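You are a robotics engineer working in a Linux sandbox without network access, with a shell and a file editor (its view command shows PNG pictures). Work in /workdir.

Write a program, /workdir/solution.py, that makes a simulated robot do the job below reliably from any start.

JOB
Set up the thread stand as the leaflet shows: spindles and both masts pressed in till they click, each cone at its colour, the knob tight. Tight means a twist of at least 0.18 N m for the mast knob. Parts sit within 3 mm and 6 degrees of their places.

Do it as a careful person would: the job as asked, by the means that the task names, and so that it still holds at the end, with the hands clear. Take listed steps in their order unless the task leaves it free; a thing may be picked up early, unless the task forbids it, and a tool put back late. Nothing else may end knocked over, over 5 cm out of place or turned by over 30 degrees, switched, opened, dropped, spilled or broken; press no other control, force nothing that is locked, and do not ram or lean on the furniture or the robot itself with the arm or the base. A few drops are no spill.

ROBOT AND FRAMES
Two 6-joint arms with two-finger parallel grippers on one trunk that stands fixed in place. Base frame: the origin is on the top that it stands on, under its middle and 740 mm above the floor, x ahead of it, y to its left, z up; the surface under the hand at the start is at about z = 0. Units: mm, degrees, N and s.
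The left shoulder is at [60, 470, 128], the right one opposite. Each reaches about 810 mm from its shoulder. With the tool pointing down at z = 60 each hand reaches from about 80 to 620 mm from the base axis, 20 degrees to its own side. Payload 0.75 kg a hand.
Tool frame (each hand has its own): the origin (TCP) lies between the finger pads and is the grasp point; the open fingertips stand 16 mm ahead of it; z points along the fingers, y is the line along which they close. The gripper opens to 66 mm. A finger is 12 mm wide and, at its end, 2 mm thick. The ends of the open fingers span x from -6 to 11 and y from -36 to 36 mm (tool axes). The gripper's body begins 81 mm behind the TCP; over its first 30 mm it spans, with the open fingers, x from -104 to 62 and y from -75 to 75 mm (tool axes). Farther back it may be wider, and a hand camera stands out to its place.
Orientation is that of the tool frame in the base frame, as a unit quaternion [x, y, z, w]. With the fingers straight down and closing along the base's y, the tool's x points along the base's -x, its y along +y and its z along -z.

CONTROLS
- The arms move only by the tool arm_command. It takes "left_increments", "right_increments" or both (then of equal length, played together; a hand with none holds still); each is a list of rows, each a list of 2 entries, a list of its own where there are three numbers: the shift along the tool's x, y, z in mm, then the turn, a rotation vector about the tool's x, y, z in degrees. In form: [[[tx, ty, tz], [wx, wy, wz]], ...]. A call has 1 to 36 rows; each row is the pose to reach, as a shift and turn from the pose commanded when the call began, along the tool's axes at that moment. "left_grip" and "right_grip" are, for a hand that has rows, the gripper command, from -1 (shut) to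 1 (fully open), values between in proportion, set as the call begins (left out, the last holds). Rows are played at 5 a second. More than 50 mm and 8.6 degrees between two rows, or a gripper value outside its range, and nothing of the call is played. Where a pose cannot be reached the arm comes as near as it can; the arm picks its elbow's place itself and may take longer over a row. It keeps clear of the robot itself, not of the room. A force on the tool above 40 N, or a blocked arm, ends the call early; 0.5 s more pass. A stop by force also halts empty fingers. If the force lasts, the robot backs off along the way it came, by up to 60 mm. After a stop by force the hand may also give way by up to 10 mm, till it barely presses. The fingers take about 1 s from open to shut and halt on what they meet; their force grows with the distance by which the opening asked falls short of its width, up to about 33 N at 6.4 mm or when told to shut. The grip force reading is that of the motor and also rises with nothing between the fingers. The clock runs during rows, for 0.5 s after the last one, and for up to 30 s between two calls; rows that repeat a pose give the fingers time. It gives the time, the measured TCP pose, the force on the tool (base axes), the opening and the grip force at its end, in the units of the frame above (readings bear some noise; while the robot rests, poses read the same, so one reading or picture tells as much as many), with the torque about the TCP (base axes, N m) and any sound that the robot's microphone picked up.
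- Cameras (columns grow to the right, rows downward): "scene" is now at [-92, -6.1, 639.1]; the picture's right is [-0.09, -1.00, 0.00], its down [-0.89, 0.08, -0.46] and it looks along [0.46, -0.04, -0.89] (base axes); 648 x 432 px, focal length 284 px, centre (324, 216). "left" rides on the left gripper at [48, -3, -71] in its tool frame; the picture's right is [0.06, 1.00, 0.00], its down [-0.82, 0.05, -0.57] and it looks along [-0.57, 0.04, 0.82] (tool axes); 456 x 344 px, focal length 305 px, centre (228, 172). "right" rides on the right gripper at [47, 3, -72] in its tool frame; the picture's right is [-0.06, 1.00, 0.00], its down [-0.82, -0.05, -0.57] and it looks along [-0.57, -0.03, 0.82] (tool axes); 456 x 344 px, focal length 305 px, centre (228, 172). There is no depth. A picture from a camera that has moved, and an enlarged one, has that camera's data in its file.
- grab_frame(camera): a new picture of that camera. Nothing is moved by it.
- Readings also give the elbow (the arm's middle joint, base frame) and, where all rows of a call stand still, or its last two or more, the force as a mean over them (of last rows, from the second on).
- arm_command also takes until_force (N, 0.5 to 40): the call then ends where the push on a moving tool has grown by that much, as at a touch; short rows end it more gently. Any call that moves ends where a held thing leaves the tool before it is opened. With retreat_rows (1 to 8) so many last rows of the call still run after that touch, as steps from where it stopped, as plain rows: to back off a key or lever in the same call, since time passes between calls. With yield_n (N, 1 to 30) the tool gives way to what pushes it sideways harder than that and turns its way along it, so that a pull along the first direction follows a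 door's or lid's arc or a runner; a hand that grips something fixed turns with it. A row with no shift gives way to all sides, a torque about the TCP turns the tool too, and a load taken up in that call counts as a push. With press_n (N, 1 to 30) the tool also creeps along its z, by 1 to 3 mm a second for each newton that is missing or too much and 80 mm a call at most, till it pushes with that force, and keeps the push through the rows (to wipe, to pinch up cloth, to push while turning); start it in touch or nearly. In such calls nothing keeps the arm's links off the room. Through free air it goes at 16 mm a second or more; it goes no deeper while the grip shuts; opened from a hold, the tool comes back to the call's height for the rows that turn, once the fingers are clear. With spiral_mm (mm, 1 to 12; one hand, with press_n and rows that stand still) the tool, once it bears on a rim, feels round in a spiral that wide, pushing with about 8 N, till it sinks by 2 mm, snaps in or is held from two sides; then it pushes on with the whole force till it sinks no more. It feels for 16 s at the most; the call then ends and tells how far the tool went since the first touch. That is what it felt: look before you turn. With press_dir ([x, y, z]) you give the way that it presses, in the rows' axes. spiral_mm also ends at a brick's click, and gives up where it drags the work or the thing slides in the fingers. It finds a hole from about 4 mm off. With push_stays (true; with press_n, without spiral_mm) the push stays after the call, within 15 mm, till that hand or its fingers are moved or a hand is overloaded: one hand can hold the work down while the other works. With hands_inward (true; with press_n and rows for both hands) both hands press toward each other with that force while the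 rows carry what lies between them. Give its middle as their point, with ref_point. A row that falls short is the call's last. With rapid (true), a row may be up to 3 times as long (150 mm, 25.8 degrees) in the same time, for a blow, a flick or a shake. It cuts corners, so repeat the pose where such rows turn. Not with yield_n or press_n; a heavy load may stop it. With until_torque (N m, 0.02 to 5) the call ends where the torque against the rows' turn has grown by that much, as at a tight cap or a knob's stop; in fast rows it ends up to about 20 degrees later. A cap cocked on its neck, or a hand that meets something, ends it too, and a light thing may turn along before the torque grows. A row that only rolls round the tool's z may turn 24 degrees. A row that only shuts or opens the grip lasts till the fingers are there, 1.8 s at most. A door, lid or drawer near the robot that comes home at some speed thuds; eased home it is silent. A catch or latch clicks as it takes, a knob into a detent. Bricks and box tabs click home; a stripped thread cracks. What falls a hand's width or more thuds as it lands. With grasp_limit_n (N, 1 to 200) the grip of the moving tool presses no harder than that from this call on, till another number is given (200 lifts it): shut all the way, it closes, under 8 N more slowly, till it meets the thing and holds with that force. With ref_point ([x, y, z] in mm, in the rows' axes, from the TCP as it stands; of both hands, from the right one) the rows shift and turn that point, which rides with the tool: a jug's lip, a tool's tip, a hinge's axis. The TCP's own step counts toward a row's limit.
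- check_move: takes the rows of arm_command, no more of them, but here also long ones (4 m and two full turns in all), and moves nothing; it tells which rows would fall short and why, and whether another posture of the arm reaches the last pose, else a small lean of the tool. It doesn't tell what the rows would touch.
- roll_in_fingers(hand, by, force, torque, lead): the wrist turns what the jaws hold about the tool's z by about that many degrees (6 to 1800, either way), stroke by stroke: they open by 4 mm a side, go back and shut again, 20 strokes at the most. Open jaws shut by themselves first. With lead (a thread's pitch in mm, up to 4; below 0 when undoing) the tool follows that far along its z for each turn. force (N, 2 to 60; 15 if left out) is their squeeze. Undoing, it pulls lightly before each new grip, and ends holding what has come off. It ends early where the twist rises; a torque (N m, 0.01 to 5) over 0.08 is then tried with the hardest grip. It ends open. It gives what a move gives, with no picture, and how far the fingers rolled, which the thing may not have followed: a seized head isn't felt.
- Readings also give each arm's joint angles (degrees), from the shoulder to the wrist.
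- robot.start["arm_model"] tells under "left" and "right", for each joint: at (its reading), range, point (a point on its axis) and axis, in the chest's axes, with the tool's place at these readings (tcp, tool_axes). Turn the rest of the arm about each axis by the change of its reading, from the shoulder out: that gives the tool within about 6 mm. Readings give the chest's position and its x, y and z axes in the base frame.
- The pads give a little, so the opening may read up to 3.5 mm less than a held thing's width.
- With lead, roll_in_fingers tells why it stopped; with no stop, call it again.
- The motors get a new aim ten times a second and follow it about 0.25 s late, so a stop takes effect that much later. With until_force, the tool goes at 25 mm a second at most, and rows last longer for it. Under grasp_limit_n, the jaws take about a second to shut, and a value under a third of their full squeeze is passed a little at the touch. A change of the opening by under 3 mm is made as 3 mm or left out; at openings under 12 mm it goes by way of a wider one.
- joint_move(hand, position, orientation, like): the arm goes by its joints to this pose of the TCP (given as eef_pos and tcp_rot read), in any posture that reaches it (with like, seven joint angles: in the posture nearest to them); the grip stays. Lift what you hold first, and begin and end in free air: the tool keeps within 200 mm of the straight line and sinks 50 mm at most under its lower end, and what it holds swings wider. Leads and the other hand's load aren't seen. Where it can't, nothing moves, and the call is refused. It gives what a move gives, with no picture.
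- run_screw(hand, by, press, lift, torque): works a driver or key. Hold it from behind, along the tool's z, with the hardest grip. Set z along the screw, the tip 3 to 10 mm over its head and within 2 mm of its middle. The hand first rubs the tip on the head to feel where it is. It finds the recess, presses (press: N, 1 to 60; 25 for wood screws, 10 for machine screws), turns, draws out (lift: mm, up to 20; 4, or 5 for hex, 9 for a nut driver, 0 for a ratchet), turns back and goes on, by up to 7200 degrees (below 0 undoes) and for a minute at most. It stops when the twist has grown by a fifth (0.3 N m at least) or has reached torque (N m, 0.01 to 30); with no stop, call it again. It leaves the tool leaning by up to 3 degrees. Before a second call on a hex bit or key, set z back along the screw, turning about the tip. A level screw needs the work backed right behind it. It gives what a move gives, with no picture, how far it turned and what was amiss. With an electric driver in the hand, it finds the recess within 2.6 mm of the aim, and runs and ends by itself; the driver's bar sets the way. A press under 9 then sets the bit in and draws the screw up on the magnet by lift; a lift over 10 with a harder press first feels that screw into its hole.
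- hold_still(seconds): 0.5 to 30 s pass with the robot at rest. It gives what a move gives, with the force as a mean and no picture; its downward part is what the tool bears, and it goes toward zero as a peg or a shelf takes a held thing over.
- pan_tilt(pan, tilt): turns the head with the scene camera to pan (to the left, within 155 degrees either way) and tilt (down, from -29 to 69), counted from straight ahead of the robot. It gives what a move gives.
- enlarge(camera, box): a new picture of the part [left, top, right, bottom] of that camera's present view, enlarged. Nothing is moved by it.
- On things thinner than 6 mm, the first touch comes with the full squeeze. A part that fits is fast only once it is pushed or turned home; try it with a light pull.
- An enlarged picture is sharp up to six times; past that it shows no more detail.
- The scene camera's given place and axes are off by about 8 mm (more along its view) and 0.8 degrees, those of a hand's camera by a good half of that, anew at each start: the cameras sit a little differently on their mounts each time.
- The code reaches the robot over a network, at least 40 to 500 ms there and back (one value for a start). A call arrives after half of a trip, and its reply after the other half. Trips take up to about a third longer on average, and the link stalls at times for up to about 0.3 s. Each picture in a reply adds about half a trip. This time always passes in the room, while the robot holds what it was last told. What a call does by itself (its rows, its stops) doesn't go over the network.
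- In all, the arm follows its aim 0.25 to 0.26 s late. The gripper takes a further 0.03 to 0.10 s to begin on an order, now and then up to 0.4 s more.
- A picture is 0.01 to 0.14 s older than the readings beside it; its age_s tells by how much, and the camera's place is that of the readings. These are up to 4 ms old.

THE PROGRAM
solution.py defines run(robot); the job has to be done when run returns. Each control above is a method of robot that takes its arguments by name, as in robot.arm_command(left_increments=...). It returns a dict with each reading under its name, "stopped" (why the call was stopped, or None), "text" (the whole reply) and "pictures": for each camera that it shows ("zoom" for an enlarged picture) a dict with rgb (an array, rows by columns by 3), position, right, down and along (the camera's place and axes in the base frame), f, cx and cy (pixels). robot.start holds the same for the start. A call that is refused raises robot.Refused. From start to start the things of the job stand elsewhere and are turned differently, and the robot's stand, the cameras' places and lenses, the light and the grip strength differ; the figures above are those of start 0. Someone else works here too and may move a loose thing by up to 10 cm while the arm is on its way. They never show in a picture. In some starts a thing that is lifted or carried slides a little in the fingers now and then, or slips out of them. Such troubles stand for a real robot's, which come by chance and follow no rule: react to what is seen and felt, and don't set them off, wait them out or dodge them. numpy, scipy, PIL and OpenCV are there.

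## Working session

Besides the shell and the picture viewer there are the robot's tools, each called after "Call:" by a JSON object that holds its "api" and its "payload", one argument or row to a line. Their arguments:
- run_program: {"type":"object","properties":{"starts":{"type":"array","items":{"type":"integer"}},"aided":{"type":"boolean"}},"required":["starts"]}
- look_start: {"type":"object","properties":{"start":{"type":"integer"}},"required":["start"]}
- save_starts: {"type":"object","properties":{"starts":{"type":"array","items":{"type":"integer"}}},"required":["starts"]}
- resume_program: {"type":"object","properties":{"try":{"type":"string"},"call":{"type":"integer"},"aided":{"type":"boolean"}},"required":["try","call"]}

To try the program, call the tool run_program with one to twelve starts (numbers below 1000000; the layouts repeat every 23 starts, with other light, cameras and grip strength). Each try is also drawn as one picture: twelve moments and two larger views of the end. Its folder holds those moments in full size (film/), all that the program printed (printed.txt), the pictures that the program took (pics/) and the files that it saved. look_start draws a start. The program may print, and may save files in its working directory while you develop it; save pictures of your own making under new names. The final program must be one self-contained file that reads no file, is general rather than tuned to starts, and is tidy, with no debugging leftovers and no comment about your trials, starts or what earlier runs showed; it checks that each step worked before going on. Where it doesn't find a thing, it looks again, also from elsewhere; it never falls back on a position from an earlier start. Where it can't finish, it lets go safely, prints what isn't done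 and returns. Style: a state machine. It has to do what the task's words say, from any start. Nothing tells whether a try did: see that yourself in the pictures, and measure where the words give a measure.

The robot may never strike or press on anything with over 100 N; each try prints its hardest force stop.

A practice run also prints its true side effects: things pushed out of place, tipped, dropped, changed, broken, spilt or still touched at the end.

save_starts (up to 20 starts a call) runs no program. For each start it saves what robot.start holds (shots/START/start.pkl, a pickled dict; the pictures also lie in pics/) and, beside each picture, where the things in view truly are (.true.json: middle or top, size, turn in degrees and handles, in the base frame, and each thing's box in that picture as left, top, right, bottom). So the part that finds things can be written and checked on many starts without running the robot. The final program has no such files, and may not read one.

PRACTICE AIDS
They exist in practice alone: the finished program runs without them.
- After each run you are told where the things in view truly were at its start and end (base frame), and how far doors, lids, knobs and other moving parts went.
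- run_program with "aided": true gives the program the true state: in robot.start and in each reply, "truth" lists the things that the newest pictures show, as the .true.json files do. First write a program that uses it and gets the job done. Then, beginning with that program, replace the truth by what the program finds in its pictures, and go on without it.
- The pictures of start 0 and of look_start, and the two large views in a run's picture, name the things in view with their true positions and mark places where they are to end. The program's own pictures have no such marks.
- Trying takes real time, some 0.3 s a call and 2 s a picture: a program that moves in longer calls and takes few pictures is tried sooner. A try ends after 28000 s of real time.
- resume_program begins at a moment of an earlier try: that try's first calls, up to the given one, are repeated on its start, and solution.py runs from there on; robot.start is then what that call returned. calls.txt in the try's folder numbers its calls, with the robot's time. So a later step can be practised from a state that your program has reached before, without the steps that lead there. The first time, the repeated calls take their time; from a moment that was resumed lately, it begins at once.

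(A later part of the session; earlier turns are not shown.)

```bash
cd /workdir && cat src/a_core.py src/c_shapes.py
```

```text
"""Sets up the overlock thread stand as its leaflet shows.

The program finds the parts with the scene camera, calibrates both arms on the stand's
base, slides the base to where the arms can work on it, and fits the parts in the
leaflet's order. Lengths are in mm and angles in radians; poses are 4 x 4 matrices.
"""
import functools
import itertools
from dataclasses import dataclass

import cv2
import numpy as np
from scipy.spatial.transform import Rotation

DEG = np.pi / 180
UP = np.array([0.0, 0.0, 1.0])
HANDS = ("left", "right")
np.set_printoptions(precision=2, suppress=True, linewidth=170)  #DEV
LOG = open("log.txt", "w") if __name__ != "offline" else None  #DEV
def log(*a): print(*a, file=LOG, flush=True)  #DEV


class Setback(Exception):
    """A step did not work; the state machine looks again and has another go."""


# ---------------------------------------------------------------- geometry

def turn(rotvec):
    return cv2.Rodrigues(np.array(rotvec, float))[0]


def rotvec(R):
    return Rotation.from_matrix(R[:3, :3]).as_rotvec()


def rot_z(a):
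    c, s = np.cos(a), np.sin(a)
    return np.array([[c, -s, 0], [s, c, 0], [0, 0, 1]])


def rot_y(a):
    c, s = np.cos(a), np.sin(a)
    return np.array([[c, 0, s], [0, 1, 0], [-s, 0, c]])


def pose(p=(0, 0, 0), R=np.eye(3)):
    T = np.eye(4)
    T[:3, :3], T[:3, 3] = R, p
    return T


def flat(x, y, yaw=0.0, z=0.0):
    return pose((x, y, z), rot_z(yaw))


def inv(T):
    return pose(-T[:3, :3].T @ T[:3, 3], T[:3, :3].T)


def apply(T, points):
    return np.asarray(points, float) @ T[:3, :3].T + T[:3, 3]


def shifted(T, by):
    return pose(by) @ T


def nudge(x):
    """The pose of a shift x[:3] and a rotation vector x[3:]."""
    return pose(x[:3], turn(x[3:]))


def twist(T):
    return np.r_[T[:3, 3], rotvec(T)]


def yaw_of(T):
    return np.arctan2(T[1, 0], T[0, 0])


def lean_of(T):
    return np.arccos(np.clip(T[2, 2], -1, 1))


def wrap(a, period=2 * np.pi):
    return (a + period / 2) % period - period / 2


def norm(v):
    return np.linalg.norm(v, axis=-1)


def gap(A, B):
    """Distance between two poses, seen from above."""
    return norm(A[:2, 3] - B[:2, 3])


def effort(A, B):
    """The length of a move, with a degree of turn counted as 4 mm."""
    cosine = np.clip((np.sum(A[:3, :3] * B[:3, :3]) - 1) / 2, -1, 1)
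    return max(norm(A[:3, 3] - B[:3, 3]), 4 * np.arccos(cosine) / DEG)


def between(A, B, shares):
    turned = rotvec(inv(A) @ B)
    return [pose(A[:3, 3] + s * (B[:3, 3] - A[:3, 3]), A[:3, :3] @ turn(s * turned)) for s in shares]


def straight(A, B, step):
    """Poses on the straight way from A to B, slowing down at both ends."""
    n = int(1.5 * effort(A, B) / step) + 1
    return between(A, B, (1 - np.cos(np.pi * np.arange(1, n + 1) / n)) / 2)


def tool_down(p, heading, tilt=0.0):
    """The tool at p, its camera looking along heading, its fingers tilted that way."""
    return pose(p, rot_z(heading) @ rot_y(np.pi - tilt))


def heading_of(T):
    return np.arctan2(-T[0, 1], T[1, 1])


# ---------------------------------------------------------------- arm kinematics

SHOULDER = {"left": np.array([60.0, 470.0, 128.0]), "right": np.array([60.0, -470.0, 128.0])}
UPPER_ARM = np.array([59.55, 0.0, 300.0])
FOREARM, HAND = 300.0, 199.73
JOINT_LOW = np.array([-150, -70, 24, -120, 12, -163]) * DEG
JOINT_HIGH = np.array([150, 66, 168, 120, 120, 163]) * DEG


def links(hand, q):
    """Where the upper arm's corner, the elbow and the wrist are, and the tool's pose."""
    R = rot_z(q[0]) @ rot_y(q[1])
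    corner = SHOULDER[hand] + R[:, 2] * UPPER_ARM[2]
    elbow = SHOULDER[hand] + R @ UPPER_ARM
    R = R @ rot_y(q[2])
    wrist = elbow + R[:, 2] * FOREARM
    R = R @ rot_z(q[3]) @ rot_y(q[4]) @ rot_z(q[5])
    return corner, elbow, wrist, pose(wrist + R[:, 2] * HAND, R)


def forward(hand, q):
    return links(hand, q)[3]


def difference(T, S):
    """The shift and the turn from S to T, in the base's axes."""
    return np.r_[(T - S)[:3, 3], rotvec(T @ inv(S))]


def jacobian(hand, q):
    return np.transpose([difference(forward(hand, q + dq), forward(hand, q)) for dq in 1e-5 * np.eye(6)]) / 1e-5


def inverse(hand, T):
    """Joint angles for a tool pose, elbow up; None beyond the arm's reach."""
    w = T[:3, 3] - T[:3, 2] * HAND - SHOULDER[hand]
    upper, d = norm(UPPER_ARM), norm(w)
    if not 20 < d < upper + FOREARM:
        return None
    bend = np.arctan2(UPPER_ARM[0], UPPER_ARM[2])
    waist = np.arctan2(w[1], w[0])
    shoulder = (np.arctan2(norm(w[:2]), w[2]) - bend
                - np.arccos((upper ** 2 + d ** 2 - FOREARM ** 2) / (2 * upper * d)))
    elbow = np.pi + bend - np.arccos((upper ** 2 + FOREARM ** 2 - d ** 2) / (2 * upper * FOREARM))
    M = (rot_z(waist) @ rot_y(shoulder + elbow)).T @ T[:3, :3]
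    return np.array([waist, shoulder, elbow, np.arctan2(M[1, 2], M[0, 2]),
                     np.arccos(np.clip(M[2, 2], -1, 1)), np.arctan2(M[2, 1], -M[2, 0])])


def joint_room(q):
    """How far each joint is from the ends of its range, and the arm from folding onto itself."""
    folded = 0.22 * q[1] + q[2] + 0.3 * q[4] * np.cos(q[3])
    return np.r_[np.minimum(q - JOINT_LOW, JOINT_HIGH - q), 167 * DEG - folded]


def joint_margin(q):
    return -np.pi if q is None else joint_room(q).min()


def joint_friction(hand, q):
    """How far each joint sags under its aim, and how far it trails it when it moves."""
    _, elbow, wrist, T = links(hand, q)
    out = rot_z(q[0])[:, 0]
    reach = [(p - SHOULDER[hand]) @ out for p in (elbow, wrist, T[:3, 3])]
    load = np.dot(reach, [0.0091, 0.0084, 0.0029])
    sag = np.array([0, -0.1 - 0.174 * load, -0.33, 0, -0.4 * (reach[2] - reach[1]) / 300, 0])
    trail = np.array([0.09, 0.55 + 0.082 * abs(load), 0.42, 0.11, 0.21, 0.15])
    return sag * DEG, trail * DEG


# ---------------------------------------------------------------- the parts

# Each part's frame lies in the middle of its underside. The base's x runs along its row of seats.
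SEATS = {"orange": -145.0, "teal": -60.0, "purple": 60.0, "yellow": 145.0}
SEAT_RADIUS, SEAT_TOP, PLATE_TOP, SOCKET_TOP = 28.0, 23.2, 11.3, 39.0
TAG_Y = -41.2


def base_shape(o):
    for x in SEATS.values():
        o.ring((x, 0, SEAT_TOP), SEAT_RADIUS, BRIGHT, 28)
        o.ring((x, 0, SEAT_TOP - 0.5), 3.64, DARK, 10, facing=(-0.2, 2))
        o.rectangle((x, TAG_Y, PLATE_TOP), (19.6, 7.1), ANY, 5)
    o.rectangle((0, -3.45, PLATE_TOP), (184.25, 48.05), BRIGHT, 9, near=False)
    o.rectangle((0, 0, SOCKET_TOP), (14.2, 14.2), BRIGHT, 6)
    o.rectangle((0, 0, SOCKET_TOP), (7.9, 7.9), DARK, 4)


def rack_shape(o):
    o.rectangle((0, 0, 25), (97, 20), RED, 5, near=False)
    o.rectangle((0, 0, 0), (97, 20), RED, 5, far=False)


def spindle_shape(o):
    o.ring((0, 0, 87), 3.5, GREY if norm(o.eye - UP * 87) > 75 else ANY, 28)
    o.ring((0, 0, 10), 5.8, ANY, 16, facing=(0.1, 2))
    o.flanks(5.8, 14, 5.8, 78, ANY, 8)


def holder_shape(o):
    o.ring((0, 0, 32), 6.4, DARK, 16)
    o.ring((0, 0, 32), 13.2, BLACK, 24, facing=(-2, -0.4))
    o.ring((0, 0, 32), 13.2, BRIGHT, 16, facing=(-0.1, 2))
    o.ring((0, 0, 4), 23.9, BLACK, 40, facing=(-0.3, 0))
    o.ring((0, 0, 0), 23.9, BLACK, 40, facing=(0, 2))


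def cone_shape(o):
    o.ring((0, 0, 86.5), 12.8, BRIGHT, 28, facing=(0.15, 2))
    if o.eye[2] - 95 < 0.3 * norm(o.eye[:2]):
        return CONE.silhouette(o)
    o.ring((0, 0, 95), 12.8, BRIGHT, 28, facing=(-2, 0))
    o.ring((0, 0, 95), 8.8, DARK, 24)
    o.ring((0, 0, 82.7), 21.3, ANY, 32, facing=(-2, -0.2))
    o.ring((0, 0, 7), 29.8, ANY, 32, facing=(0, 2))
    o.flanks(29.8, 8, 21.8, 78, ANY, 14)


def mast_shape(o):
    o.rectangle((0, 0, 158), (4.7, 4.7), GREY, 1.5)
    o.rectangle((0, 0, 141), (7.7, 7.7), GREY, 2, far=False)
    o.post(7.7, 5, 141, ANY, 20)
    o.rectangle((0, 0, 0), (7.7, 7.7), ANY, 3, far=False)


def extension_shape(o):
    o.ring((0, 0, 115), 1.9, ANY, 16, facing=(-2, -0.1))
    o.flanks(2.7, 108, 2.7, 113, ANY, 3)
    o.rectangle((0, 0, 104), (4.7, 4.7), ANY, 1.5, far=False)
    o.rectangle((0, 0, 90), (7.6, 7.6), GREY, 2, far=False)
    o.post(7.6, 45, 90, ANY, 8)
    o.rectangle((0, 0, 26.4), (7.7, 7.7), BRIGHT, 2, far=False)
    o.rectangle((0, 0, 0), (9.2, 9.2), BLACK, 2.5, far=False)
    o.post(9.2, 0, 20, BLACK, 5)


def bar_shape(o):
    o.rectangle((0, 0, 14), (160, 11.6), BLACK, 6, near=False)
    o.rectangle((0, 0, 0), (160, 11.6), BLACK, 6, far=False)
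    o.rectangle((0, 0, 13.3), (5.15, 5.15), DARK, 2.5)
    for x in SEATS.values():
        o.ring((x, 0, 14.7), 6.9, BRIGHT, 14)
        o.ring((x, 0, 14.7), 2.8, DARK, 8)


def knob_shape(o):
    o.ring((0, 0, 16), 15, RED, 32, facing=(-2, 0))
    o.ring((0, 0, 0.7), 15, RED, 32, facing=(0.05, 2))
    o.ring((0, 0, 18), 13.06, ANY, 32)


def knob_hole_shape(o):
    o.ring((0, 0, 0), 3, DARK, 32)


def upturned_knob_shape(o):
    KNOB.silhouette(o)
    knob_hole_shape(o)


def finger_corners(opening, side):
    """A finger's corners as the hand's camera sees them, from its outer side round its tip."""
    corners = np.array([[15.97, 15.29, -20], [9.56, 1.22, 11.76], [6.7, -1.46, 11.76],
                        [0.68, -1.5, 11.33], [-9.71, 1.12, -20]])
    return (corners + [0, opening / 2, 0]) * [1, side, 1]


def open_fingers_shape(o):
    for side in (-1, 1):
        outer, tip, front, back, inner = finger_corners(66, side)
        o.line(tip, outer, (1, 0, 1), DARK, 20)
        o.line(front, back, (0, -side, 0), DARK, 8)
        o.line(back, inner, (0, -side, 0), DARK, 20)


def block(half_x, half_y, bottom, top, x=0.0, y=0.0, radius=0.0):
    """A solid: an upright box, widened all round by radius."""
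    return x, y, half_x, half_y, radius, bottom, top


def rod(radius, bottom, top, x=0.0, y=0.0):
    return block(0, 0, bottom, top, x, y, radius)


@functools.cache
def skin(solid, spacing=12.0):
    """Points all over a solid's sides."""
    x, y, half_x, half_y, radius, bottom, top = solid
    if radius:
        a = np.linspace(0, 2 * np.pi, max(8, int(7 * radius / spacing)), endpoint=False)
        rim = radius * np.c_[np.cos(a), np.sin(a)]
    else:
        xs, ys = (np.linspace(-h, h, int(2 * h / spacing) + 2) for h in (half_x, half_y))
        rim = np.array([(u, v) for u in xs for v in ys if abs(u) == half_x or abs(v) == half_y])
    heights = np.linspace(bottom, top, int((top - bottom) / (2 * spacing)) + 2)
    return np.array([(x + u, y + v, z) for z in heights for u, v in rim])


@dataclass(eq=False)
class Kind:
    """A kind of thing: how it looks, and for a part how it is held and where it goes."""

    name: str
    shape: object
    solids: tuple
    patch: tuple = None     # the solid that shows the thing's colour
    profile: tuple = None   # its half width at some heights
    contrast: tuple = None  # what sets it off from its background
    sides: int = 0          # turns about z that leave it the same; 0 for a round thing
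    grip: float = 0.0       # height of the fingers' hold on it
    width: float = 0.0      # its width there
    tilts: tuple = None     # how far the hand may be tilted on it, backward and forward
    entry: float = 0.0      # its height over the table where it meets its place on the stand
    seat: float = 0.0       # and where it is home
    drop: float = 4.0       # it may be let go this far above its seat

    def skin(self):
        return np.vstack([skin(solid) for solid in self.solids])

    @property
    def height(self):
        return max(solid[-1] for solid in self.solids)

    def sections(self):
        a = np.arange(self.sides or 24) * 2 * np.pi / (self.sides or 24) + np.pi / 4
        rim = np.c_[np.cos(a), np.sin(a), 0 * a] * (np.sqrt(2) if self.sides else 1)
        return np.array([rim * half + UP * z for half, z in self.profile])

    def silhouette(self, o):
        """Its shape when it has fallen over. The sides of a square part mirror the table; only its upper face shows."""
        corners = np.argsort(self.sections[0] @ o.up)[-2 if self.sides else 0:]
        o.silhouette(self.sections[:, corners], self.contrast, 1.6 + self.height / 80)

    def lying(self):
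        """Its pose on its side, with its middle over the origin and its top towards x."""
        half, z = np.transpose(self.profile)
        height, slope = min((np.max(half * np.cos(s) + (z - self.height / 2) * np.sin(s)), s) for s in np.arange(0, 30, 0.5) * DEG)
        return pose(UP * height, rot_y(np.pi / 2 + slope)) @ pose(-UP * self.height / 2)

    def rests(self):
        """The poses in which it can come to rest at the origin, each with its shape there."""
        def headings(period, size):
            return [flat(0, 0, yaw) for yaw in np.linspace(0, period, int(period * size / 14) + 1, endpoint=False)]
        rests = [(T, self.shape) for T in headings(2 * np.pi / (self.sides or np.inf), max(2 * self.solids[0][2], 30))]
        if self.profile:
            rests += [(T @ self.lying, self.silhouette) for T in headings(2 * np.pi, max(self.height, 48))]
        return rests + [(UPTURNED, upturned_knob_shape)] * (self is KNOB)


BASE = Kind("base", base_shape,
            (block(185, 48.5, 0, PLATE_TOP, y=-3.5), block(14.2, 14.2, 0, SOCKET_TOP),
             *[rod(SEAT_RADIUS, 0, SEAT_TOP, x) for x in SEATS.values()]),
            patch=block(185, 48.5, 11, 12, y=-3.5), sides=1)
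RACK = Kind("rack", rack_shape, (block(97, 20, 0, 25),), patch=block(97, 20, 5, 24), sides=2)
SPINDLE = Kind("spindle", spindle_shape, (rod(5.8, 0, 87),),
               profile=((3.6, 0), (3.6, 10), (5.8, 10), (5.8, 81), (3.5, 87)), contrast=SHINY,
               grip=64, width=11.6, tilts=(-20 * DEG, 20 * DEG), entry=SEAT_TOP, seat=12.7)
HOLDER = Kind("cone holder", holder_shape, (rod(24, 0, 5), rod(17.5, 5, 32)), patch=rod(17, 2, 28),
              profile=((23.9, 0), (23.9, 4), (18, 4), (15, 30), (13.2, 32)), contrast=BLACK,
              grip=15.5, width=34, tilts=(-15 * DEG, 30 * DEG), entry=99.7, seat=SEAT_TOP, drop=20)
CONE = Kind("cone", cone_shape, (rod(30, 0, 30), rod(27.2, 30, 60), rod(23.8, 60, 83), rod(12.8, 83, 95)),
            profile=((23, 0), (23, 7), (29.5, 7), (21.3, 82), (12.8, 85.5), (12.8, 95)), contrast=ANY,
            patch=rod(23, 8, 70), grip=66, width=47, tilts=(-40 * DEG, 50 * DEG), entry=99.7, seat=26, drop=22)
MAST = Kind("lower mast", mast_shape, (block(8, 8, 0, 141), block(5, 5, 141, 158)), sides=4,
            profile=((7.8, 0), (7.8, 141), (4.8, 141), (4.8, 158)), contrast=ANY,
            grip=125, width=15.5, tilts=(-20 * DEG, 20 * DEG), entry=SOCKET_TOP, seat=12, drop=10)
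EXTENSION = Kind("mast extension", extension_shape,
                 (block(9.5, 9.5, 0, 24), block(7.8, 7.8, 24, 90), block(5, 5, 90, 104), rod(3, 104, 115)),
                 profile=((9.3, 0), (9.3, 22), (7.7, 22), (7.7, 90), (4.8, 90), (4.8, 104), (2.6, 104), (2.6, 115)), contrast=ANY,
                 patch=rod(9, 2, 20), sides=4, grip=68, width=15.3, tilts=(-20 * DEG, 20 * DEG), entry=170, seat=151.5)
BAR = Kind("guide bar", bar_shape, (block(160, 11.6, 0, 14.7),), patch=block(160, 11.6, 7, 14), sides=2,
           grip=9.5, width=23.2, tilts=(-15 * DEG, 15 * DEG), entry=266.5, seat=241.5, drop=5.5)
KNOB = Kind("knob", knob_shape, (rod(15, 0, 18),), patch=rod(14, 3, 17),
            profile=((15, 0), (15, 16), (13, 18)), contrast=RED,
            grip=12, width=29, tilts=(-30 * DEG, 30 * DEG), entry=266.5, seat=261)

ORDER = (SPINDLE, HOLDER, CONE, MAST, EXTENSION, BAR, KNOB)
CLICK_IN = (SPINDLE, MAST, EXTENSION)
UPTURNED = pose(UP * KNOB.height, rot_y(np.pi))

# Where the spindles and the lower mast stand in their rack, along it and up.
RACK_SLOTS = [(SPINDLE, x, 15.0) for x in (-77.0, -39.0, -1.0, 37.0)] + [(MAST, 77.0, 4.0)]


# ---------------------------------------------------------------- the hand

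PAD = np.array([2.5, 0.0, 9.0])     # where the fingers hold a thing, in the tool's frame
TIPS = np.array([3.0, 0.0, 16.0])   # where the shut fingers end
RAIL = block(24, 56, -120, -78)     # the fingers slide along it

# Points all over the hand but for its fingers: rail, wrist, camera and the housing opposite it.
PALM = np.vstack([skin(solid) for solid in (
    RAIL, block(12, 56, -120, -78), rod(34, -200, -120), block(20, 14, -95, -62, x=44),
    block(41, 24, -145, -85, x=-65), block(41, 12, -145, -85, x=-65))])


def finger_points(opening, side, back=-78.0):
    """Points all over a finger, from its tip to so far behind the TCP."""
    points = []
    for z in np.linspace(16, back, int((16 - back) / 12) + 1):
        s = (16 - z) / 94
        for x, y in itertools.product(np.linspace(-2 - 26 * s, 9.5 + 18 * s, 2 + int(4 * s)),
                                      np.linspace(-1.5 + 7 * s, 1.5 + 40 * s, 2 + int(2.9 * s))):
            points.append((x, side * (opening / 2 + y), z))
    return np.array(points)


@functools.cache
def hand_points(opening):
    return np.vstack([PALM, finger_points(opening, -1), finger_points(opening, 1)])
```

```bash
cd /workdir && cat src/e_arm.py src/d_rig.py src/i_dev.py
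```

```text
# ---------------------------------------------------------------- the robot

class Rig:
    """The robot with its latest readings and its calibration."""

    def __init__(self, robot):
        self.robot, self.reading, self.clicks = robot, robot.start, 0
        self.calibration = Calibration(robot.start)
        self.arms = {hand: Arm(self, hand) for hand in HANDS}

    def call(self, control, **arguments):
        try:
            reply = getattr(self.robot, control)(**arguments)
        except self.robot.Refused as refusal:
            raise Setback(f"{control} was refused: {refusal}")
        if "left_eef_pos" in reply:
            self.reading = reply
        self.clicks += "snap" in str(reply.get("heard"))
        self.calls = getattr(self, "calls", 0) + 1  #DEV
        more = [l for l in reply["text"].split("\n") if not l.startswith(("left_", "right_", "chest", "head", "time", "left joints", "right joints", "stops so far"))]  #DEV
        if more and control not in ("grab_frame", "enlarge"): log("      #%d" % self.calls, control, more)  #DEV
        return reply

    def view(self, picture, camera):
        view = View(picture, camera)
        view.pose = self.calibration.camera(camera, view.reported)
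        view.number = self.calls  #DEV
        return view

    def overview(self):
        """A sharp picture of the whole table, put together from six enlarged ones."""
        tiles = [[self.call("enlarge", camera="scene", box=[left, top, left + 216, top + 144])["pictures"]["zoom"]
                  for left in (0, 216, 432)] for top in (60, 204)]
        rgb = np.vstack([np.hstack([tile["rgb"] for tile in row]) for row in tiles])
        return self.view({**tiles[0][0], "rgb": rgb}, "scene")


class Arm:
    """Moves a hand to true poses, allowing for its joints' offsets, sag and friction."""

    STIFFNESS = np.array([200, 350, 350, 100, 150, 50]) * 1000.0    # of the joints, N mm per radian
    STICK = np.array([0.04, 0.12, 0.12, 0.15, 0.12, 0.15]) * DEG    # a joint is not reversed for less
    TOUCH = 5.5                                                     # a greater force is no noise

    def __init__(self, rig, hand):
        self.rig, self.hand, self.joints = rig, hand, (None, None)
        self.resync(0)

    def read(self, what):
        return self.rig.reading[f"{self.hand}_{what}"]

    def read_joints(self):
        """The joint angles that agree best with both the joints' readings and the tool's."""
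        if self.joints[0] is not self.rig.reading:
            q = np.delete(self.read("joint angles"), 2) * DEG * ((-1, 1, 1, -1, 1, -1) if self.hand == "left" else 1)
            weights = 1 / np.repeat([0.08, 0.06 * DEG], 3)
            J = jacobian(self.hand, q) * weights[:, None]
            misfit = difference(read_pose(self.rig.reading, self.hand), forward(self.hand, q)) * weights
            self.joints = self.rig.reading, q + np.linalg.solve(J.T @ J + np.eye(6) / (0.03 * DEG) ** 2, J.T @ misfit)
        return self.joints[1]

    def pose(self):
        return forward(self.hand, self.read_joints() + self.rig.calibration.offsets(self.hand))

    def opening(self):
        return self.read("gripper_width")

    def force(self):
        return np.array(self.read("wrist_force"))

    def touches(self):
        return norm(self.force()) > self.TOUCH

    def look(self, spare=0.0):
        """The hand camera's view with the fingers covered, but for so much more between them."""
        view = self.rig.view(self.rig.call("grab_frame", camera=self.hand)["pictures"][self.hand], self.hand)
        for side in (-1, 1):
            view.hide(apply(self.pose(), finger_points(self.opening() + spare, side, back=-60)), margin=1.0)
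        return view

    def hide_in(self, view):
        corner, elbow, wrist, T = links(self.hand, inverse(self.hand, self.pose()))
        joints = [SHOULDER[self.hand], corner, elbow, wrist]
        for ends in zip(joints, joints[1:]):
            view.hide(np.vstack([end + skin(rod(45, -40, 40)) for end in ends]))
        view.hide(apply(T, hand_points(66)), margin=12)

    def trailing(self):
        """For each joint, how far (-1 to 1) the aim has gone into the friction's dead band."""
        q = self.read_joints()
        sag, band = joint_friction(self.hand, q)
        return np.clip((self.aim - q - sag) / band, -1, 1)

    def aims(self, poses):
        """The joint aims that make the hand pass through these poses, and the last trailing."""
        q, trailing, aims = self.read_joints(), self.trailing(), []
        for T in poses:
            wanted = inverse(self.hand, T)
            if wanted is None:
                raise Setback("a pose is out of reach")
            wanted = wanted - self.rig.calibration.offsets(self.hand)
            way = np.sign(wanted - q)
            moves = np.abs(wanted - q) > self.STICK * (1 - trailing * way) / 2
            q, trailing = np.where(moves, wanted, q), np.where(moves, way, trailing)
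            sag, band = joint_friction(self.hand, q)
            aims.append(q + sag + band * trailing)
        return aims, trailing

    def lead(self, force):
        """How far the aim has to lead the joints for the hand to push with this force."""
        return force @ jacobian(self.hand, self.read_joints())[:3] / self.STIFFNESS

    def command(self, aims, opening=None, **options):
        """Plays joint aims in one call; tells why it was stopped, if it was."""
        to_start = inv(forward(self.hand, self.aim))
        rows = [twist(to_start @ forward(self.hand, aim)) for aim in aims]
        options[self.hand + "_increments"] = [[r[:3].tolist(), (r[3:] / DEG).tolist()] for r in rows]
        if opening is not None:
            options[self.hand + "_grip"] = float(np.clip(opening / 33 - 1, -1, 1))
        stopped = self.rig.call("arm_command", **options)["stopped"]
        TRACE.append((self.hand, self.aim, np.array(aims), self.read_joints(), self.read("wrist_force") + self.read("moment"), stopped, self.opening(), self.rig.calls))  #DEV
        self.aim = self.read_joints() if stopped else aims[-1]
        return stopped

    def play(self, aims, opening=None):
        """Plays any number of joint aims, with more between them where a step is too long for a row."""
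        rows = [self.aim]
        for aim in aims:
            step = twist(inv(forward(self.hand, rows[-1])) @ forward(self.hand, aim))
            n = int(max(norm(step[:3]) / 46, norm(step[3:]) / (8 * DEG))) + 1
            rows += list(np.linspace(rows[-1], aim, n + 1)[1:])
        for some in np.array_split(rows[1:] + rows[-1:], (len(rows) + 35) // 36):
            stopped = self.command(some, opening)
            if stopped:
                raise Setback(f"the {self.hand} arm was stopped: {stopped}")

    def resync(self, trailing):
        q = self.read_joints()
        sag, band = joint_friction(self.hand, q)
        self.aim = q + sag + band * trailing

    def glide(self, *route, step=15.0, opening=None):
        """Goes through the poses of a route in straight lines."""
        self.follow([T for A, B in zip((self.pose(), *route), route) for T in straight(A, B, step)], opening)
        if step < 15: log("      glide", self.pose()[:3, 3] - route[-1][:3, 3], (rotvec(self.pose() @ inv(route[-1])) / DEG).round(1), "z %.1f" % route[-1][2, 3], self.read("wrist_force"))  #DEV

    def swing(self, T, opening=None):
        """Goes to T with every joint turning evenly."""
        joints = np.linspace(inverse(self.hand, self.pose()), inverse(self.hand, T), int(effort(self.pose(), T) / 30) + 2)
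        self.follow([forward(self.hand, q) for q in joints[1:]], opening)

    def follow(self, poses, opening=None):
        before = self.read_joints()
        aims, trailing = self.aims(poses)
        self.play(aims, opening)
        if not self.touches():
            went_along = (self.read_joints() - before) * trailing > 0.05 * DEG
            self.resync(np.where(went_along, trailing, self.trailing()))

    def ease(self, T, hops, back=UP):
        """Comes to T from one side in hops, each of which corrects the error of the one before."""
        for hop in hops:
            self.glide(shifted(T, back * hop), step=6)

    def settle(self, T, within=1.2):
        """Corrects what is left of the error at T, unless the hand touches something."""
        for _ in range(3):
            if norm(difference(self.pose(), T)[:3] * (1, 1, 0.7)) > within and not self.touches():
                self.glide(T, step=6)

    def relax(self):
        """Takes the push off the hand where it stands."""
        q = self.read_joints()
        self.play(np.linspace(self.aim, q + joint_friction(self.hand, q)[0], 4)[1:])

    def set_opening(self, opening):
        self.play([self.aim] * 3, opening)
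        log("      opening", opening, self.opening(), self.read("gripper_force"))  #DEV
        return self.opening()

    def press(self, forces=(12, 18, 23, 27, 31, 34, 36, 38, 39)):
        """Pushes down harder and harder until there is a click; tells whether there was."""
        clicks, start = self.rig.clicks, self.pose()
        for force in forces:
            strayed = (self.pose() - start)[:3, 3]
            wanted = (self.force() - UP * force) * (0.4, 0.4, 1) - strayed * (1, 1, 0)
            aims = np.linspace(self.aim, self.aim + self.lead(wanted), 5)[[1, 2, 3, 4, 4, 4]]
            stopped = self.command(aims)
            log("      press", force, self.pose()[:3, 3] - start[:3, 3], "F", self.read("wrist_force"))  #DEV
            if stopped or self.rig.clicks > clicks or norm(self.pose()[:3, 3] - start[:3, 3]) > 14:
                break
        self.relax()
        return self.rig.clicks > clicks

    def haul(self, poses, force):
        """Passes through poses against about this force, leaning in by as much more as the hand lags.

        It ends early when what it holds begins to work out of the fingers.
        """
        aims, lean, opening = self.aims(poses)[0], self.lead(force), self.opening()
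        for i in range(0, len(poses), 3):
            if self.opening() < opening - 0.5:
                break
            self.play([aim + lean for aim in aims[i:i + 3]])
            lean += 0.7 * (inverse(self.hand, poses[i:i + 3][-1]) - inverse(self.hand, self.pose()))
            log("      haul", self.pose()[:3, 3] - poses[i:i + 3][-1][:3, 3], lean / DEG, self.read("wrist_force"), self.opening())  #DEV
        self.relax()

    def roll(self, to, step, **options):
        """Turns the last joint alone; tells why it was stopped, if it was."""
        end = np.r_[self.aim[:5], to]
        stopped = self.command(np.linspace(self.aim, end, int(abs(to - self.aim[5]) / step) + 2)[1:], **options)
        self.aim = np.r_[end[:5], self.aim[5]]
        log("      roll", (self.read_joints()[5] / DEG).round(1), "lag %.1f" % ((self.aim[5] - self.read_joints()[5]) / DEG), self.pose()[:3, 3], "F", self.read("wrist_force"), "M", self.read("moment"), self.opening())  #DEV
        return stopped

    def wring(self, torque):
        """Turns the last joint on by degrees until it twists this hard; tells the most that it did."""
        twists = [0.0]
        while len(twists) < 14 and twists[-1] < torque:
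            self.roll(self.aim[5] + DEG, DEG)
            twists.append(self.read("moment")[2])
        self.relax()
        return max(twists)


# ---------------------------------------------------------------- calibration

class Calibration:
    """Estimates how the cameras and joints differ from their readings, and where the base is.

    Every picture of the base or of the open fingers gives that thing's pose relative to
    the camera; one least-squares problem makes all of them agree.
    """

    SCENE = slice(0, 6)
    JOINTS = {"left": slice(6, 12), "right": slice(18, 24)}
    MOUNT = {"left": slice(12, 18), "right": slice(24, 30)}
    PRIOR = np.r_[9, 9, 12, [0.8 * DEG] * 3,
                  np.tile(np.r_[np.array([1.2, 0.5, 0.5, 3, 2, 2]) * DEG, 4, 4, 4, [0.45 * DEG] * 3], 2)]
    NOISE = np.r_[0.3, 0.3, 0.4, [0.08 * DEG] * 3]

    def __init__(self, start):
        self.x = np.zeros(len(self.PRIOR))
        self.sightings = []
        self.reported_mount = {hand: inv(read_pose(start, hand)) @ View(start["pictures"][hand], hand).reported
                               for hand in HANDS}

    def offsets(self, hand):
        return self.x[self.JOINTS[hand]]

    def mount(self, hand, x=None):
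        return self.reported_mount[hand] @ nudge((self.x if x is None else x)[self.MOUNT[hand]])

    def camera(self, name, reported, x=None):
        """The true pose of a camera that reports this one."""
        x = self.x if x is None else x
        if name == "scene":
            return reported @ nudge(x[self.SCENE])
        q = inverse(name, reported @ inv(self.reported_mount[name]))
        return forward(name, q + x[self.JOINTS[name]]) @ self.mount(name, x)

    def base(self):
        return flat(*self.x[-3:])

    def base_has_moved(self, guess):
        self.x = np.r_[self.x, guess[:2, 3], yaw_of(guess)]

    def misfit(self, x, name, reported, index, camera_in_thing, weights):
        if index is None:
            thing_in_camera = inv(self.mount(name, x))
        else:
            thing_in_camera = inv(self.camera(name, reported, x)) @ flat(*x[index:index + 3])
        return weights @ twist(camera_in_thing @ thing_in_camera)

    def add(self, view, fit, of_base=True):
        H = fit.information
        H = H - H @ np.linalg.solve(H + np.diag(self.NOISE ** -2), H)
        values, vectors = np.linalg.eigh(H)
        weights = (vectors * np.sqrt(np.maximum(values, 0))).T
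        name, index = view.camera, len(self.x) - 3
        sighting = (name, view.reported, index if of_base else None, inv(fit.pose) @ view.pose, weights)
        own = np.r_[self.SCENE] if name == "scene" else np.r_[self.JOINTS[name], self.MOUNT[name]]
        columns = np.r_[own, index:index + 3]
        slopes = [self.misfit(self.x + dx, *sighting) - self.misfit(self.x, *sighting)
                  for dx in 1e-5 * np.eye(len(self.x))[columns]]
        self.sightings.append((sighting, columns, np.transpose(slopes) / 1e-5))
        self.solve()

    def solve(self):
        n = len(self.PRIOR)
        prior = np.r_[self.PRIOR, np.tile([100, 100, 1], (len(self.x) - n) // 3)] ** -2.0
        for round_ in range(6):
            H, g = np.diag(prior), np.r_[prior[:n] * self.x[:n], np.zeros(len(self.x) - n)]
            for sighting, columns, J in self.sightings:
                r = self.misfit(self.x, *sighting)
                weight = 1 / np.sqrt(1 + r @ r / 16) if round_ else 1
                H[np.ix_(columns, columns)] += weight * J.T @ J
                g[columns] += weight * J.T @ r
            self.x = self.x - np.linalg.solve(H, g)
        self.residuals = np.array([norm(self.misfit(self.x, *s[0])) for s in self.sightings]).round(1)  #DEV


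def read_pose(reading, hand):
    return pose(reading[hand + "_eef_pos"], Rotation.from_quat(reading[hand + "_tcp_rot"]).as_matrix())
import os, pickle  #DEV
DEV_SETBACKS = 5  #DEV
TRACE = []  #DEV
KINDS = {k.name: k for k in ORDER + (BASE, RACK)}  #DEV
class _P(pickle.Pickler):  #DEV
    def persistent_id(self, o): return ("kind", o.name) if isinstance(o, Kind) else ("obj", type(o).__name__, o.__dict__, id(o)) if type(o).__name__ in ("Thing", "World", "Carry", "Pull", "Calibration") else None  #DEV
class _U(pickle.Unpickler):  #DEV
    memo_ = None  #DEV
    def persistent_load(self, p):  #DEV
        if p[0] == "kind": return KINDS[p[1]]  #DEV
        self.memo_ = self.memo_ or {}  #DEV
        if p[3] not in self.memo_: o = object.__new__(globals()[p[1]]); o.__dict__.update(p[2]); self.memo_[p[3]] = o  #DEV
        return self.memo_[p[3]]  #DEV
def dump(job, state):  #DEV
    n = getattr(job.rig, "calls", 0); log("== #%d %s t=%.0f" % (n, state.__name__, job.rig.reading["time"]))  #DEV
    if state.__name__ in ("choose", "make_room", "calibrate"): return  #DEV
    os.makedirs("st", exist_ok=True); pickle.dump(TRACE, open("trace.pkl", "wb"))  #DEV
    d = {k: v for k, v in job.__dict__.items() if k not in ("rig", "overview", "complete")}  #DEV
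    with open("st/%04d.pkl" % n, "wb") as f: _P(f).dump((state.__name__, d, job.rig.calibration, {h: a.aim for h, a in job.rig.arms.items()}, n))  #DEV
def resume(robot):  #DEV
    if not os.path.exists("/workdir/resume.pkl") or robot.start["time"] == 0: return False  #DEV
    Calibration.__init__ = lambda *a: None; job = Job(robot)  #DEV
    name, d, job.rig.calibration, aims, job.rig.calls = _U(open("/workdir/resume.pkl", "rb")).load()  #DEV
    job.__dict__.update(d)  #DEV
    for h in HANDS: job.rig.arms[h].aim = aims[h]  #DEV
    job.run(getattr(job, name)); return True  #DEV
def note(tag, view, shape, guess, fit):  #DEV
    d = twist(inv(guess) @ fit.pose) / np.r_[1, 1, 1, DEG, DEG, DEG]  #DEV
    log("   #%d %s q=%.2f n=%d" % (view.number, tag, fit.quality, fit.count), "d", d.round(1), "at", fit.pose[:3, 3].round(1))  #DEV
    if LOG is None: return  #DEV
    os.makedirs("dbg", exist_ok=True); img = view.rgb.copy()  #DEV
    img[view.cover > 0] //= np.array([1, 1, 2], "u1")  #DEV
    for T, col in ((guess, (0, 255, 255)), (fit.pose, (255, 0, 0))):  #DEV
        for p in outline_in(view, shape, T)[1]: cv2.circle(img, (int((p[0] - .5) * 16), int((p[1] - .5) * 16)), 13, col, -1, cv2.LINE_AA, 4)  #DEV
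    cv2.putText(img, "%d %s %.2f" % (view.number, tag, fit.quality), (4, 16), 0, .55, (255, 255, 0), 1)  #DEV
    cv2.imwrite("dbg/%04d_%s.jpg" % (view.number, tag), img[..., ::-1])  #DEV
    np.savez_compressed("dbg/%04d_%s.npz" % (view.number, tag), pose=view.pose, cover=view.cover, guess=guess, fit=fit.pose, rgb=view.rgb, f=view.f, centre=view.centre)  #DEV
```

```bash
cd /workdir && cat src/f_world.py
```

```text
# ---------------------------------------------------------------- what is where

CELL = 3.0
GRID = np.stack(np.meshgrid(np.arange(-60, 780, CELL), np.arange(-630, 690, CELL), indexing="ij"), -1)


def level(z):
    """The grid of cells over the table, at height z."""
    return np.dstack([GRID, np.full(GRID.shape[:2], float(z))])


def cells(points):
    index = np.clip(np.round((points[..., :2] - GRID[0, 0]) / CELL), 0, np.array(GRID.shape[:2]) - 1).astype(int)
    return index[..., 0], index[..., 1]


def outside(solid, points):
    """How far points lie outside a solid, seen from above."""
    x, y, half_x, half_y, radius = solid[:5]
    return norm(np.maximum(np.abs(points[..., :2] - (x, y)) - (half_x, half_y), 0)) - radius


@dataclass(eq=False)
class Thing:
    kind: Kind
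    pose: np.ndarray
    colour: str = None
    slot: tuple = None      # its place in the rack
    seat: float = None      # where along the base it has been fitted
    home: bool = False      # whether it has been pressed home or tightened there
    presses: int = 0        # how often it has stood the hardest push there

    def __str__(self):
        return f"{self.colour} cone" if self.kind is CONE else self.kind.name

    def middle(self):
        return apply(self.pose, UP * self.kind.height / 2)

    def is_astray(self):
        """Whether a loose part rests otherwise than such parts are laid out."""
        return self.slot is None and (self.kind.patch is None or not is_upright(self.pose) or self.pose[2, 3] > 6)

    def same(self, other):
        return self is other or (other is not None and self.slot is not None and self.slot == other.slot)

    def share(self, view, colour):
        """How much of the thing's body has this colour in a view; NaN if it is out of view."""
        x, y, half_x, half_y, radius, bottom, top = self.kind.patch
        inner = skin((x, y, 0.6 * half_x, 0.6 * half_y, 0.6 * radius, bottom, top), 6.0)
        seen, hit = view.shows(colour, apply(self.pose, inner))
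        return hit.sum() / seen.sum() if seen.mean() > 0.3 else np.nan

    def is_gone(self, view):
        return self.kind.patch is not None and self.share(view, "table") > 0.6

    def hide_in(self, view):
        for solid in self.kind.solids:
            points = apply(self.pose, skin(solid))
            view.hide(points, points[:, 2].max() - 2)


# The robot's own fixed parts: what its arms and the camera's pole stand on, and that pole.
MOUNTS = Thing(Kind("mounts", None, (rod(55, 0, 15), rod(42, 0, 60, x=-5), *[
    solid for x, y, _ in SHOULDER.values()
    for solid in (rod(108, 0, 22, x, y), rod(72, 0, 85, x, y), rod(55, 0, 170, x, y))])), np.eye(4))
POLE = Thing(Kind("pole", None, (rod(42, 60, 700, x=-5),)), np.eye(4))


def candidates(view, kind, colour, count, taken):
    """The likeliest poses of a thing of this colour standing on the table, with their scores."""
    heights = np.linspace(*kind.patch[-2:], 3)
    body = np.mean([view.shows(colour, level(z))[1] for z in heights], 0).astype("f4")
    table = np.max([view.shows("table", level(z))[1] for z in (0, *heights[1:])], 0).astype("f4")
    body[taken] = 0
    half = int((norm(np.array(kind.patch[2:4])) + kind.patch[4] + 25) / CELL)
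    around = np.dstack(np.mgrid[-half:half + 1, -half:half + 1]) * CELL
    yaws = [0.0] if kind.patch[4] else np.arange(0, 180, 4) * DEG
    scores = []
    for yaw in yaws:
        away = outside(kind.patch, around @ rot_z(yaw)[:2, :2])
        within, halo = (away <= 0).astype("f4"), ((away > 8) & (away < 20)).astype("f4")
        share = [cv2.filter2D(image, -1, kernel / kernel.sum(), borderType=cv2.BORDER_CONSTANT)
                 for image, kernel in ((body, within), (table, halo))]
        scores.append(share[0] * share[1])
    score, yaw, found = np.max(scores, 0), np.take(yaws, np.argmax(scores, 0)), []
    for _ in range(count):
        best = np.unravel_index(score.argmax(), score.shape)
        found.append((flat(*GRID[best], yaw[best]), score[best]))
        score[footprint(found[-1][0], [kind.patch], 25)] = 0
    return found


def footprint(T, solids, margin):
    """The cells that these solids cover at pose T."""
    return distance_to(np.any([hull_of(np.c_[cells(apply(T, skin(solid)))]) for solid in solids], 0)) <= margin


def hull_of(indices):
    return cv2.fillConvexPoly(np.zeros(GRID.shape[:2], "u1"), cv2.convexHull(indices[:, ::-1].astype("i4")), 1) > 0


def distance_to(mask):
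    return cv2.distanceTransform((mask == 0).astype("u1"), cv2.DIST_L2, 5) * CELL


def fit_standing(view, kind, guess, shift=6.0, slack=0.0):
    """Fits a thing that stands on the table; slack allows for an uncalibrated camera."""
    yaws = (0, 22, 45, 67) if kind is EXTENSION else (0,)
    loose = spread(shift, 12 * slack, DEG * slack, 0.2 if kind is EXTENSION else 0.05 * bool(kind.sides))
    return max((Fit([view], kind.shape, guess @ flat(0, 0, yaw * DEG), loose) for yaw in yaws),
               key=lambda fit: fit.quality)


def fit_resting(views, kind, shape, guess, slack=1.0):
    """Fits a part that stands or lies at about guess, with less quality where much of it is hidden."""
    if is_upright(guess):
        loose = spread(4, slack, 0.3 * slack * DEG, 0.2 * bool(kind.sides), kind.height / 2)
    else:
        loose = spread((slack, 4), 4, (5 * DEG, slack * DEG), 0, kind.height / 2)
    fit = Fit(views, shape, guess, loose, reaches=(6, 4, 3, 2, 2))
    whole = Outline(apply(inv(fit.pose), views[0].pose[:3, 3]), fit.pose[2, :3])
    shape(whole)
    shown = max(len(outline_in(view, shape, fit.pose)[0]) for view in views)
    fit.quality *= min(1, shown / (0.75 * len(np.vstack(whole.rows))))
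    fit.shape = shape
    return fit


def rummage(view, kind, centre, span, count):
    """Fits of a part that rests somewhere within span of a point, from its likeliest poses there."""
    trials = [(score, T, shape) for rest, shape in kind.rests
              for T, score in search(view, shape, pose(centre) @ rest, (span, span, 0, 0, 0, 0), pose(centre))]
    trials.sort(key=lambda trial: -trial[0])
    best = trials[:count] + [trial for trial in trials[count:] if trial[2] == kind.shape][:1]
    return [fit_resting([view], kind, shape, T) for score, T, shape in best if score > 0.12]


def identify(views, thing, heights):
    """The best fit of a part that rests about where thing is, on the table or at one of some heights."""
    kind, fits = thing.kind, []
    for z in heights:
        for fit in rummage(views[0], kind, np.r_[thing.middle()[:2], z], 30, 3):
            middle = apply(fit.pose, UP * kind.height / 2)
            for T in [fit.pose, pose(middle, rot_z(np.pi)) @ pose(-middle) @ fit.pose][:2 - is_upright(fit.pose)]:
                fits.append(fit_resting(views, kind, fit.shape, T, 5 if z else 1))
                fits[-1].quality -= 0.06 * bool(z)
    return max(fits, key=lambda fit: fit.quality, default=None)


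def levelled(kind, T):
    """A standing part's pose without the slight lean of a fit."""
    return shifted(flat(0, 0, yaw_of(T), -kind.grip), apply(T, UP * kind.grip)) if is_upright(T) else T


def is_upright(T):
    return lean_of(T) < 20 * DEG


def tags_shown(view, base):
    """How much of the four colour tags shows where they belong on a base at this pose."""
    spots = np.array([(x, TAG_Y + y, PLATE_TOP) for x in range(-15, 16, 5) for y in range(-12, 13, 3)])
    return sum(view.shows(colour, apply(base, spots + (seat, 0, 0)))[1].mean() for colour, seat in SEATS.items())


class World:
    """The things on the table as last seen, the parts fitted so far, and where there is room."""

    WANTED = [(BAR, "black", 1), *[(CONE, colour, 1) for colour in SEATS],
              (HOLDER, "black", 4), (KNOB, "red", 1), (EXTENSION, "black", 1), (SPINDLE, None, 4), (MAST, None, 1)]

    def __init__(self):
        self.base = self.rack = self.carried = None
        self.loose, self.fitted, self.slots = [], [], None
        self.bare = self.wall_distance = None
        self.shunned = []   # tool poses at which something went wrong

    def racked(self):
        return [Thing(kind, self.rack.pose @ pose((x, 0, z)), slot=(kind, x, z)) for kind, x, z in self.slots]

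    def things(self):
        return [self.base, self.rack, *self.racked(), *self.loose, *self.fitted]

    def obstacles(self, without=None):
        return Obstacles([t for t in self.things() if not t.same(without)], self.wall_distance, self.shunned)

    def take(self, thing):
        self.slots = [slot for slot in self.slots if slot != thing.slot]
        self.forget(thing)
        self.bare |= footprint(thing.pose, thing.kind.solids, 10) & (thing.slot is None)
        self.carried = thing

    def put(self, thing):
        self.carried = None
        if thing.slot:
            self.slots.append(thing.slot)
        else:
            (self.loose if thing.seat is None else self.fitted).append(thing)

    def move_base(self, T):
        for thing in self.fitted:
            thing.pose = T @ inv(self.base.pose) @ thing.pose
        self.base.pose = T

    def survey(self, view):
        """Finds everything in a picture of the whole table."""
        self.find_base(view)
        self.find_rack(view)
        self.bare = view.shows("table", level(0))[1]
        if self.wall_distance is None:
            self.find_walls(view)
        self.find_loose(view)

    def find_base(self, view):
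        if self.base:
            for thing in self.fitted:
                thing.hide_in(view)
            fit = Fit([view], base_shape, self.base.pose, spread(5, yaw=0.03))
            view.cover[:] = -np.inf
            if fit.quality > 0.6:
                if norm(fit.pose - self.base.pose)[:2].max() > 3:
                    self.move_base(fit.pose)
                return
        guess, score = candidates(view, BASE, "white", 1, self.taken([]))[0]
        guess = max(guess, guess @ flat(0, 2 * BASE.patch[1], np.pi), key=lambda T: tags_shown(view, T))
        fit = fit_standing(view, BASE, guess, slack=not self.base)
        log("base", score, fit.quality, fit.pose[:3, 3], tags_shown(view, guess), tags_shown(view, guess @ flat(0, -7, np.pi)))  #DEV
        if score < 0.3 or fit.quality < 0.4:
            raise Setback("the base was not found")
        self.base = self.base or Thing(BASE, np.eye(4), "white")
        self.move_base(flat(*view.on_plane(view.project(apply(fit.pose, UP * 20)), 20)[:2], yaw_of(fit.pose)))

    def find_rack(self, view):
        guess, score = candidates(view, RACK, "wood", 1, self.taken([self.base]))[0]
        if score < 0.4:
            if self.rack is None:
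                raise Setback("the rack was not found")
            return
        ways = [fit_standing(view, RACK, guess).pose @ flat(0, 0, yaw) for yaw in (0, np.pi)]
        if self.rack is None:
            self.slots = list(RACK_SLOTS)
            _, x, z = RACK_SLOTS[-1]
            merits = [search(view, mast_shape, T @ pose((x, 0, z)), (8, 8, 0, 0, 0, 0), step=1.5)[0][1] for T in ways]
            log("rack ways", merits)  #DEV
        else:
            merits = [T[:3, 0] @ self.rack.pose[:3, 0] for T in ways]
        self.rack = Thing(RACK, ways[np.argmax(merits)], "wood")

    def find_walls(self, view):
        """A wall runs along the table's left edge; what is pale and large beyond the parts is the leaflet."""
        pale = view.shows("white", level(0))[1] & (GRID[..., 0] > 380) & (GRID[..., 1] > -250)
        pale &= ~footprint(self.base.pose, BASE.solids, 35)
        pale = distance_to(distance_to(~pale) > 18) <= 18
        pale = distance_to(distance_to(pale) > 70) > 70
        left_edge = np.nonzero(self.bare[(GRID[:, 0, 0] > 100) & (GRID[:, 0, 0] < 600)].sum(0) > 15)[0].max()
        pale[:, left_edge:] = True
        self.wall_distance = distance_to(np.maximum.accumulate(pale, 0))

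    def missing(self):
        """The parts whose whereabouts are not known."""
        known = [(t.kind, t.colour) for t in (*self.racked(), *self.loose, *self.fitted, self.carried) if t]
        missing = [Thing(kind, None, colour) for kind, colour, count in self.WANTED if known.count((kind, colour)) < count]
        return sorted(missing, key=lambda thing: ORDER.index(thing.kind))

    def forget(self, thing):
        self.loose = [t for t in self.loose if t is not thing]

    def hunt(self, view, thing, earlier=None):
        """The likeliest poses of a missing part in a view, the best first."""
        for known in [MOUNTS] + self.things()[1:]:
            known.hide_in(view)
        kind, news, fits = thing.kind, view.news(earlier), []
        self.base.hide_in(view)
        top = hull_of(np.argwhere(distance_to(~self.bare) > 10)) & (self.wall_distance > 10)
        for z, area in ((0, top), (SEAT_TOP, footprint(self.base.pose, BASE.solids[:1], 0))):
            seen, coloured = view.shows(thing.colour or "table", level(z + 8))
            likely = (seen if kind in CLICK_IN else coloured) & area & view.at(news, view.project(level(z + 8)))
            for i, j in itertools.product(*[range(0, n, 20) for n in area.shape]):
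                if likely[i:i + 20, j:j + 20].sum() > 6:
                    fits += rummage(view, kind, np.r_[GRID[i, j] + 10 * CELL, z], 33, 3)
        fits = [fit for fit in fits if fit.quality > 0.33]
        for fit in fits:
            fit.quality *= view.at(news, outline_in(view, fit.shape, fit.pose)[1]).mean()
        chosen = []
        for fit in sorted(fits, key=lambda fit: -fit.quality):
            found = Thing(kind, fit.pose, thing.colour)
            if (fit.quality > 0.3 and (not thing.colour or found.share(view, thing.colour) > 0.4)
                    and all(norm(view.project(found.middle()) - view.project(t.middle())) > 30 for t in chosen)):
                chosen.append(found)
                log("   hunt", found, "%.2f" % fit.quality, found.middle().round(), "lean %.0f" % (lean_of(fit.pose) / DEG))  #DEV
        return chosen

    def taken(self, things):
        return np.any([footprint(t.pose, t.kind.solids, 5) for t in (MOUNTS, *things)], 0)

    def find_loose(self, view):
        """Brings the loose parts up to date; one that is not seen stays unless its place is bare."""
        found = [t for t in self.loose if t.is_astray() and not t.is_gone(view)]
        taken = self.taken([self.base, self.rack, *found])
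        for kind, colour, count in self.WANTED:
            count -= sum(t.kind is kind and t.colour == colour for t in (*self.fitted, *found, self.carried) if t)
            seen = []
            for guess, score in candidates(view, kind, colour, count + 1, taken) if count and colour else ():
                fit = fit_standing(view, kind, guess)
                if score > (0.62 if colour == "black" else 0.3) and fit.quality > 0.45:
                    seen.append((score * fit.quality, Thing(kind, fit.pose, colour)))
            log("   seen", kind.name, colour, [(round(float(s), 2), t.pose[:2, 3].round().tolist()) for s, t in seen])  #DEV
            seen = [thing for _, thing in sorted(seen, key=lambda s: -s[0])]
            seen += [t for t in self.loose if t.kind is kind and t.colour == colour and not t.is_gone(view)
                     and t not in found and all(gap(t.pose, other.pose) > 35 for other in seen)]
            found += seen[:count]
            taken |= self.taken(seen[:count])
        self.loose = found


class Obstacles:
    """Tells how far points are from the robot's fixed parts, the walls and some things."""

    LEAN = 0.4      # the leaflet leans back, which leaves more room higher up

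    def __init__(self, things, wall_distance, shunned=()):
        self.wall_distance, self.shunned = wall_distance, shunned
        solids = [(t.pose @ pose((x, y, (bottom + top) / 2)), (half_x, half_y, (top - bottom) / 2), radius)
                  for t in (MOUNTS, POLE, *things)
                  for x, y, half_x, half_y, radius, bottom, top in t.kind.solids]
        self.frames, self.half, self.radius = (np.array(column, "f4") for column in zip(*solids))
        self.extent = (np.abs(self.frames[:, :3, :3]) @ self.half[..., None])[..., 0] + self.radius[:, None]

    def dislike(self, T):
        return sum(2.0 for S in self.shunned if gap(S, T) < 60 and effort(pose(R=S[:3, :3]), pose(R=T[:3, :3])) < 100)

    def clearance(self, points, enough=50.0):
        low, high = points.min(0), points.max(0)
        near = (np.abs(self.frames[:, :3, 3] - (low + high) / 2) < self.extent + (high - low) / 2 + enough).all(1)
        frames, half = self.frames[near], self.half[near, None]
        d = np.maximum(np.abs((points.astype("f4") - frames[:, None, :3, 3]) @ frames[:, :3, :3]) - half, 0)
        side = np.hypot(d[..., 0], d[..., 1]) - self.radius[near, None]
        solids = np.where(d[..., 2] > 0, np.hypot(np.maximum(side, 0), d[..., 2]), side).min(initial=enough)
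        return min(solids, self.wall_distance[cells(points - points[:, 2:] * (self.LEAN, 0, 0))].min() - 3)
```

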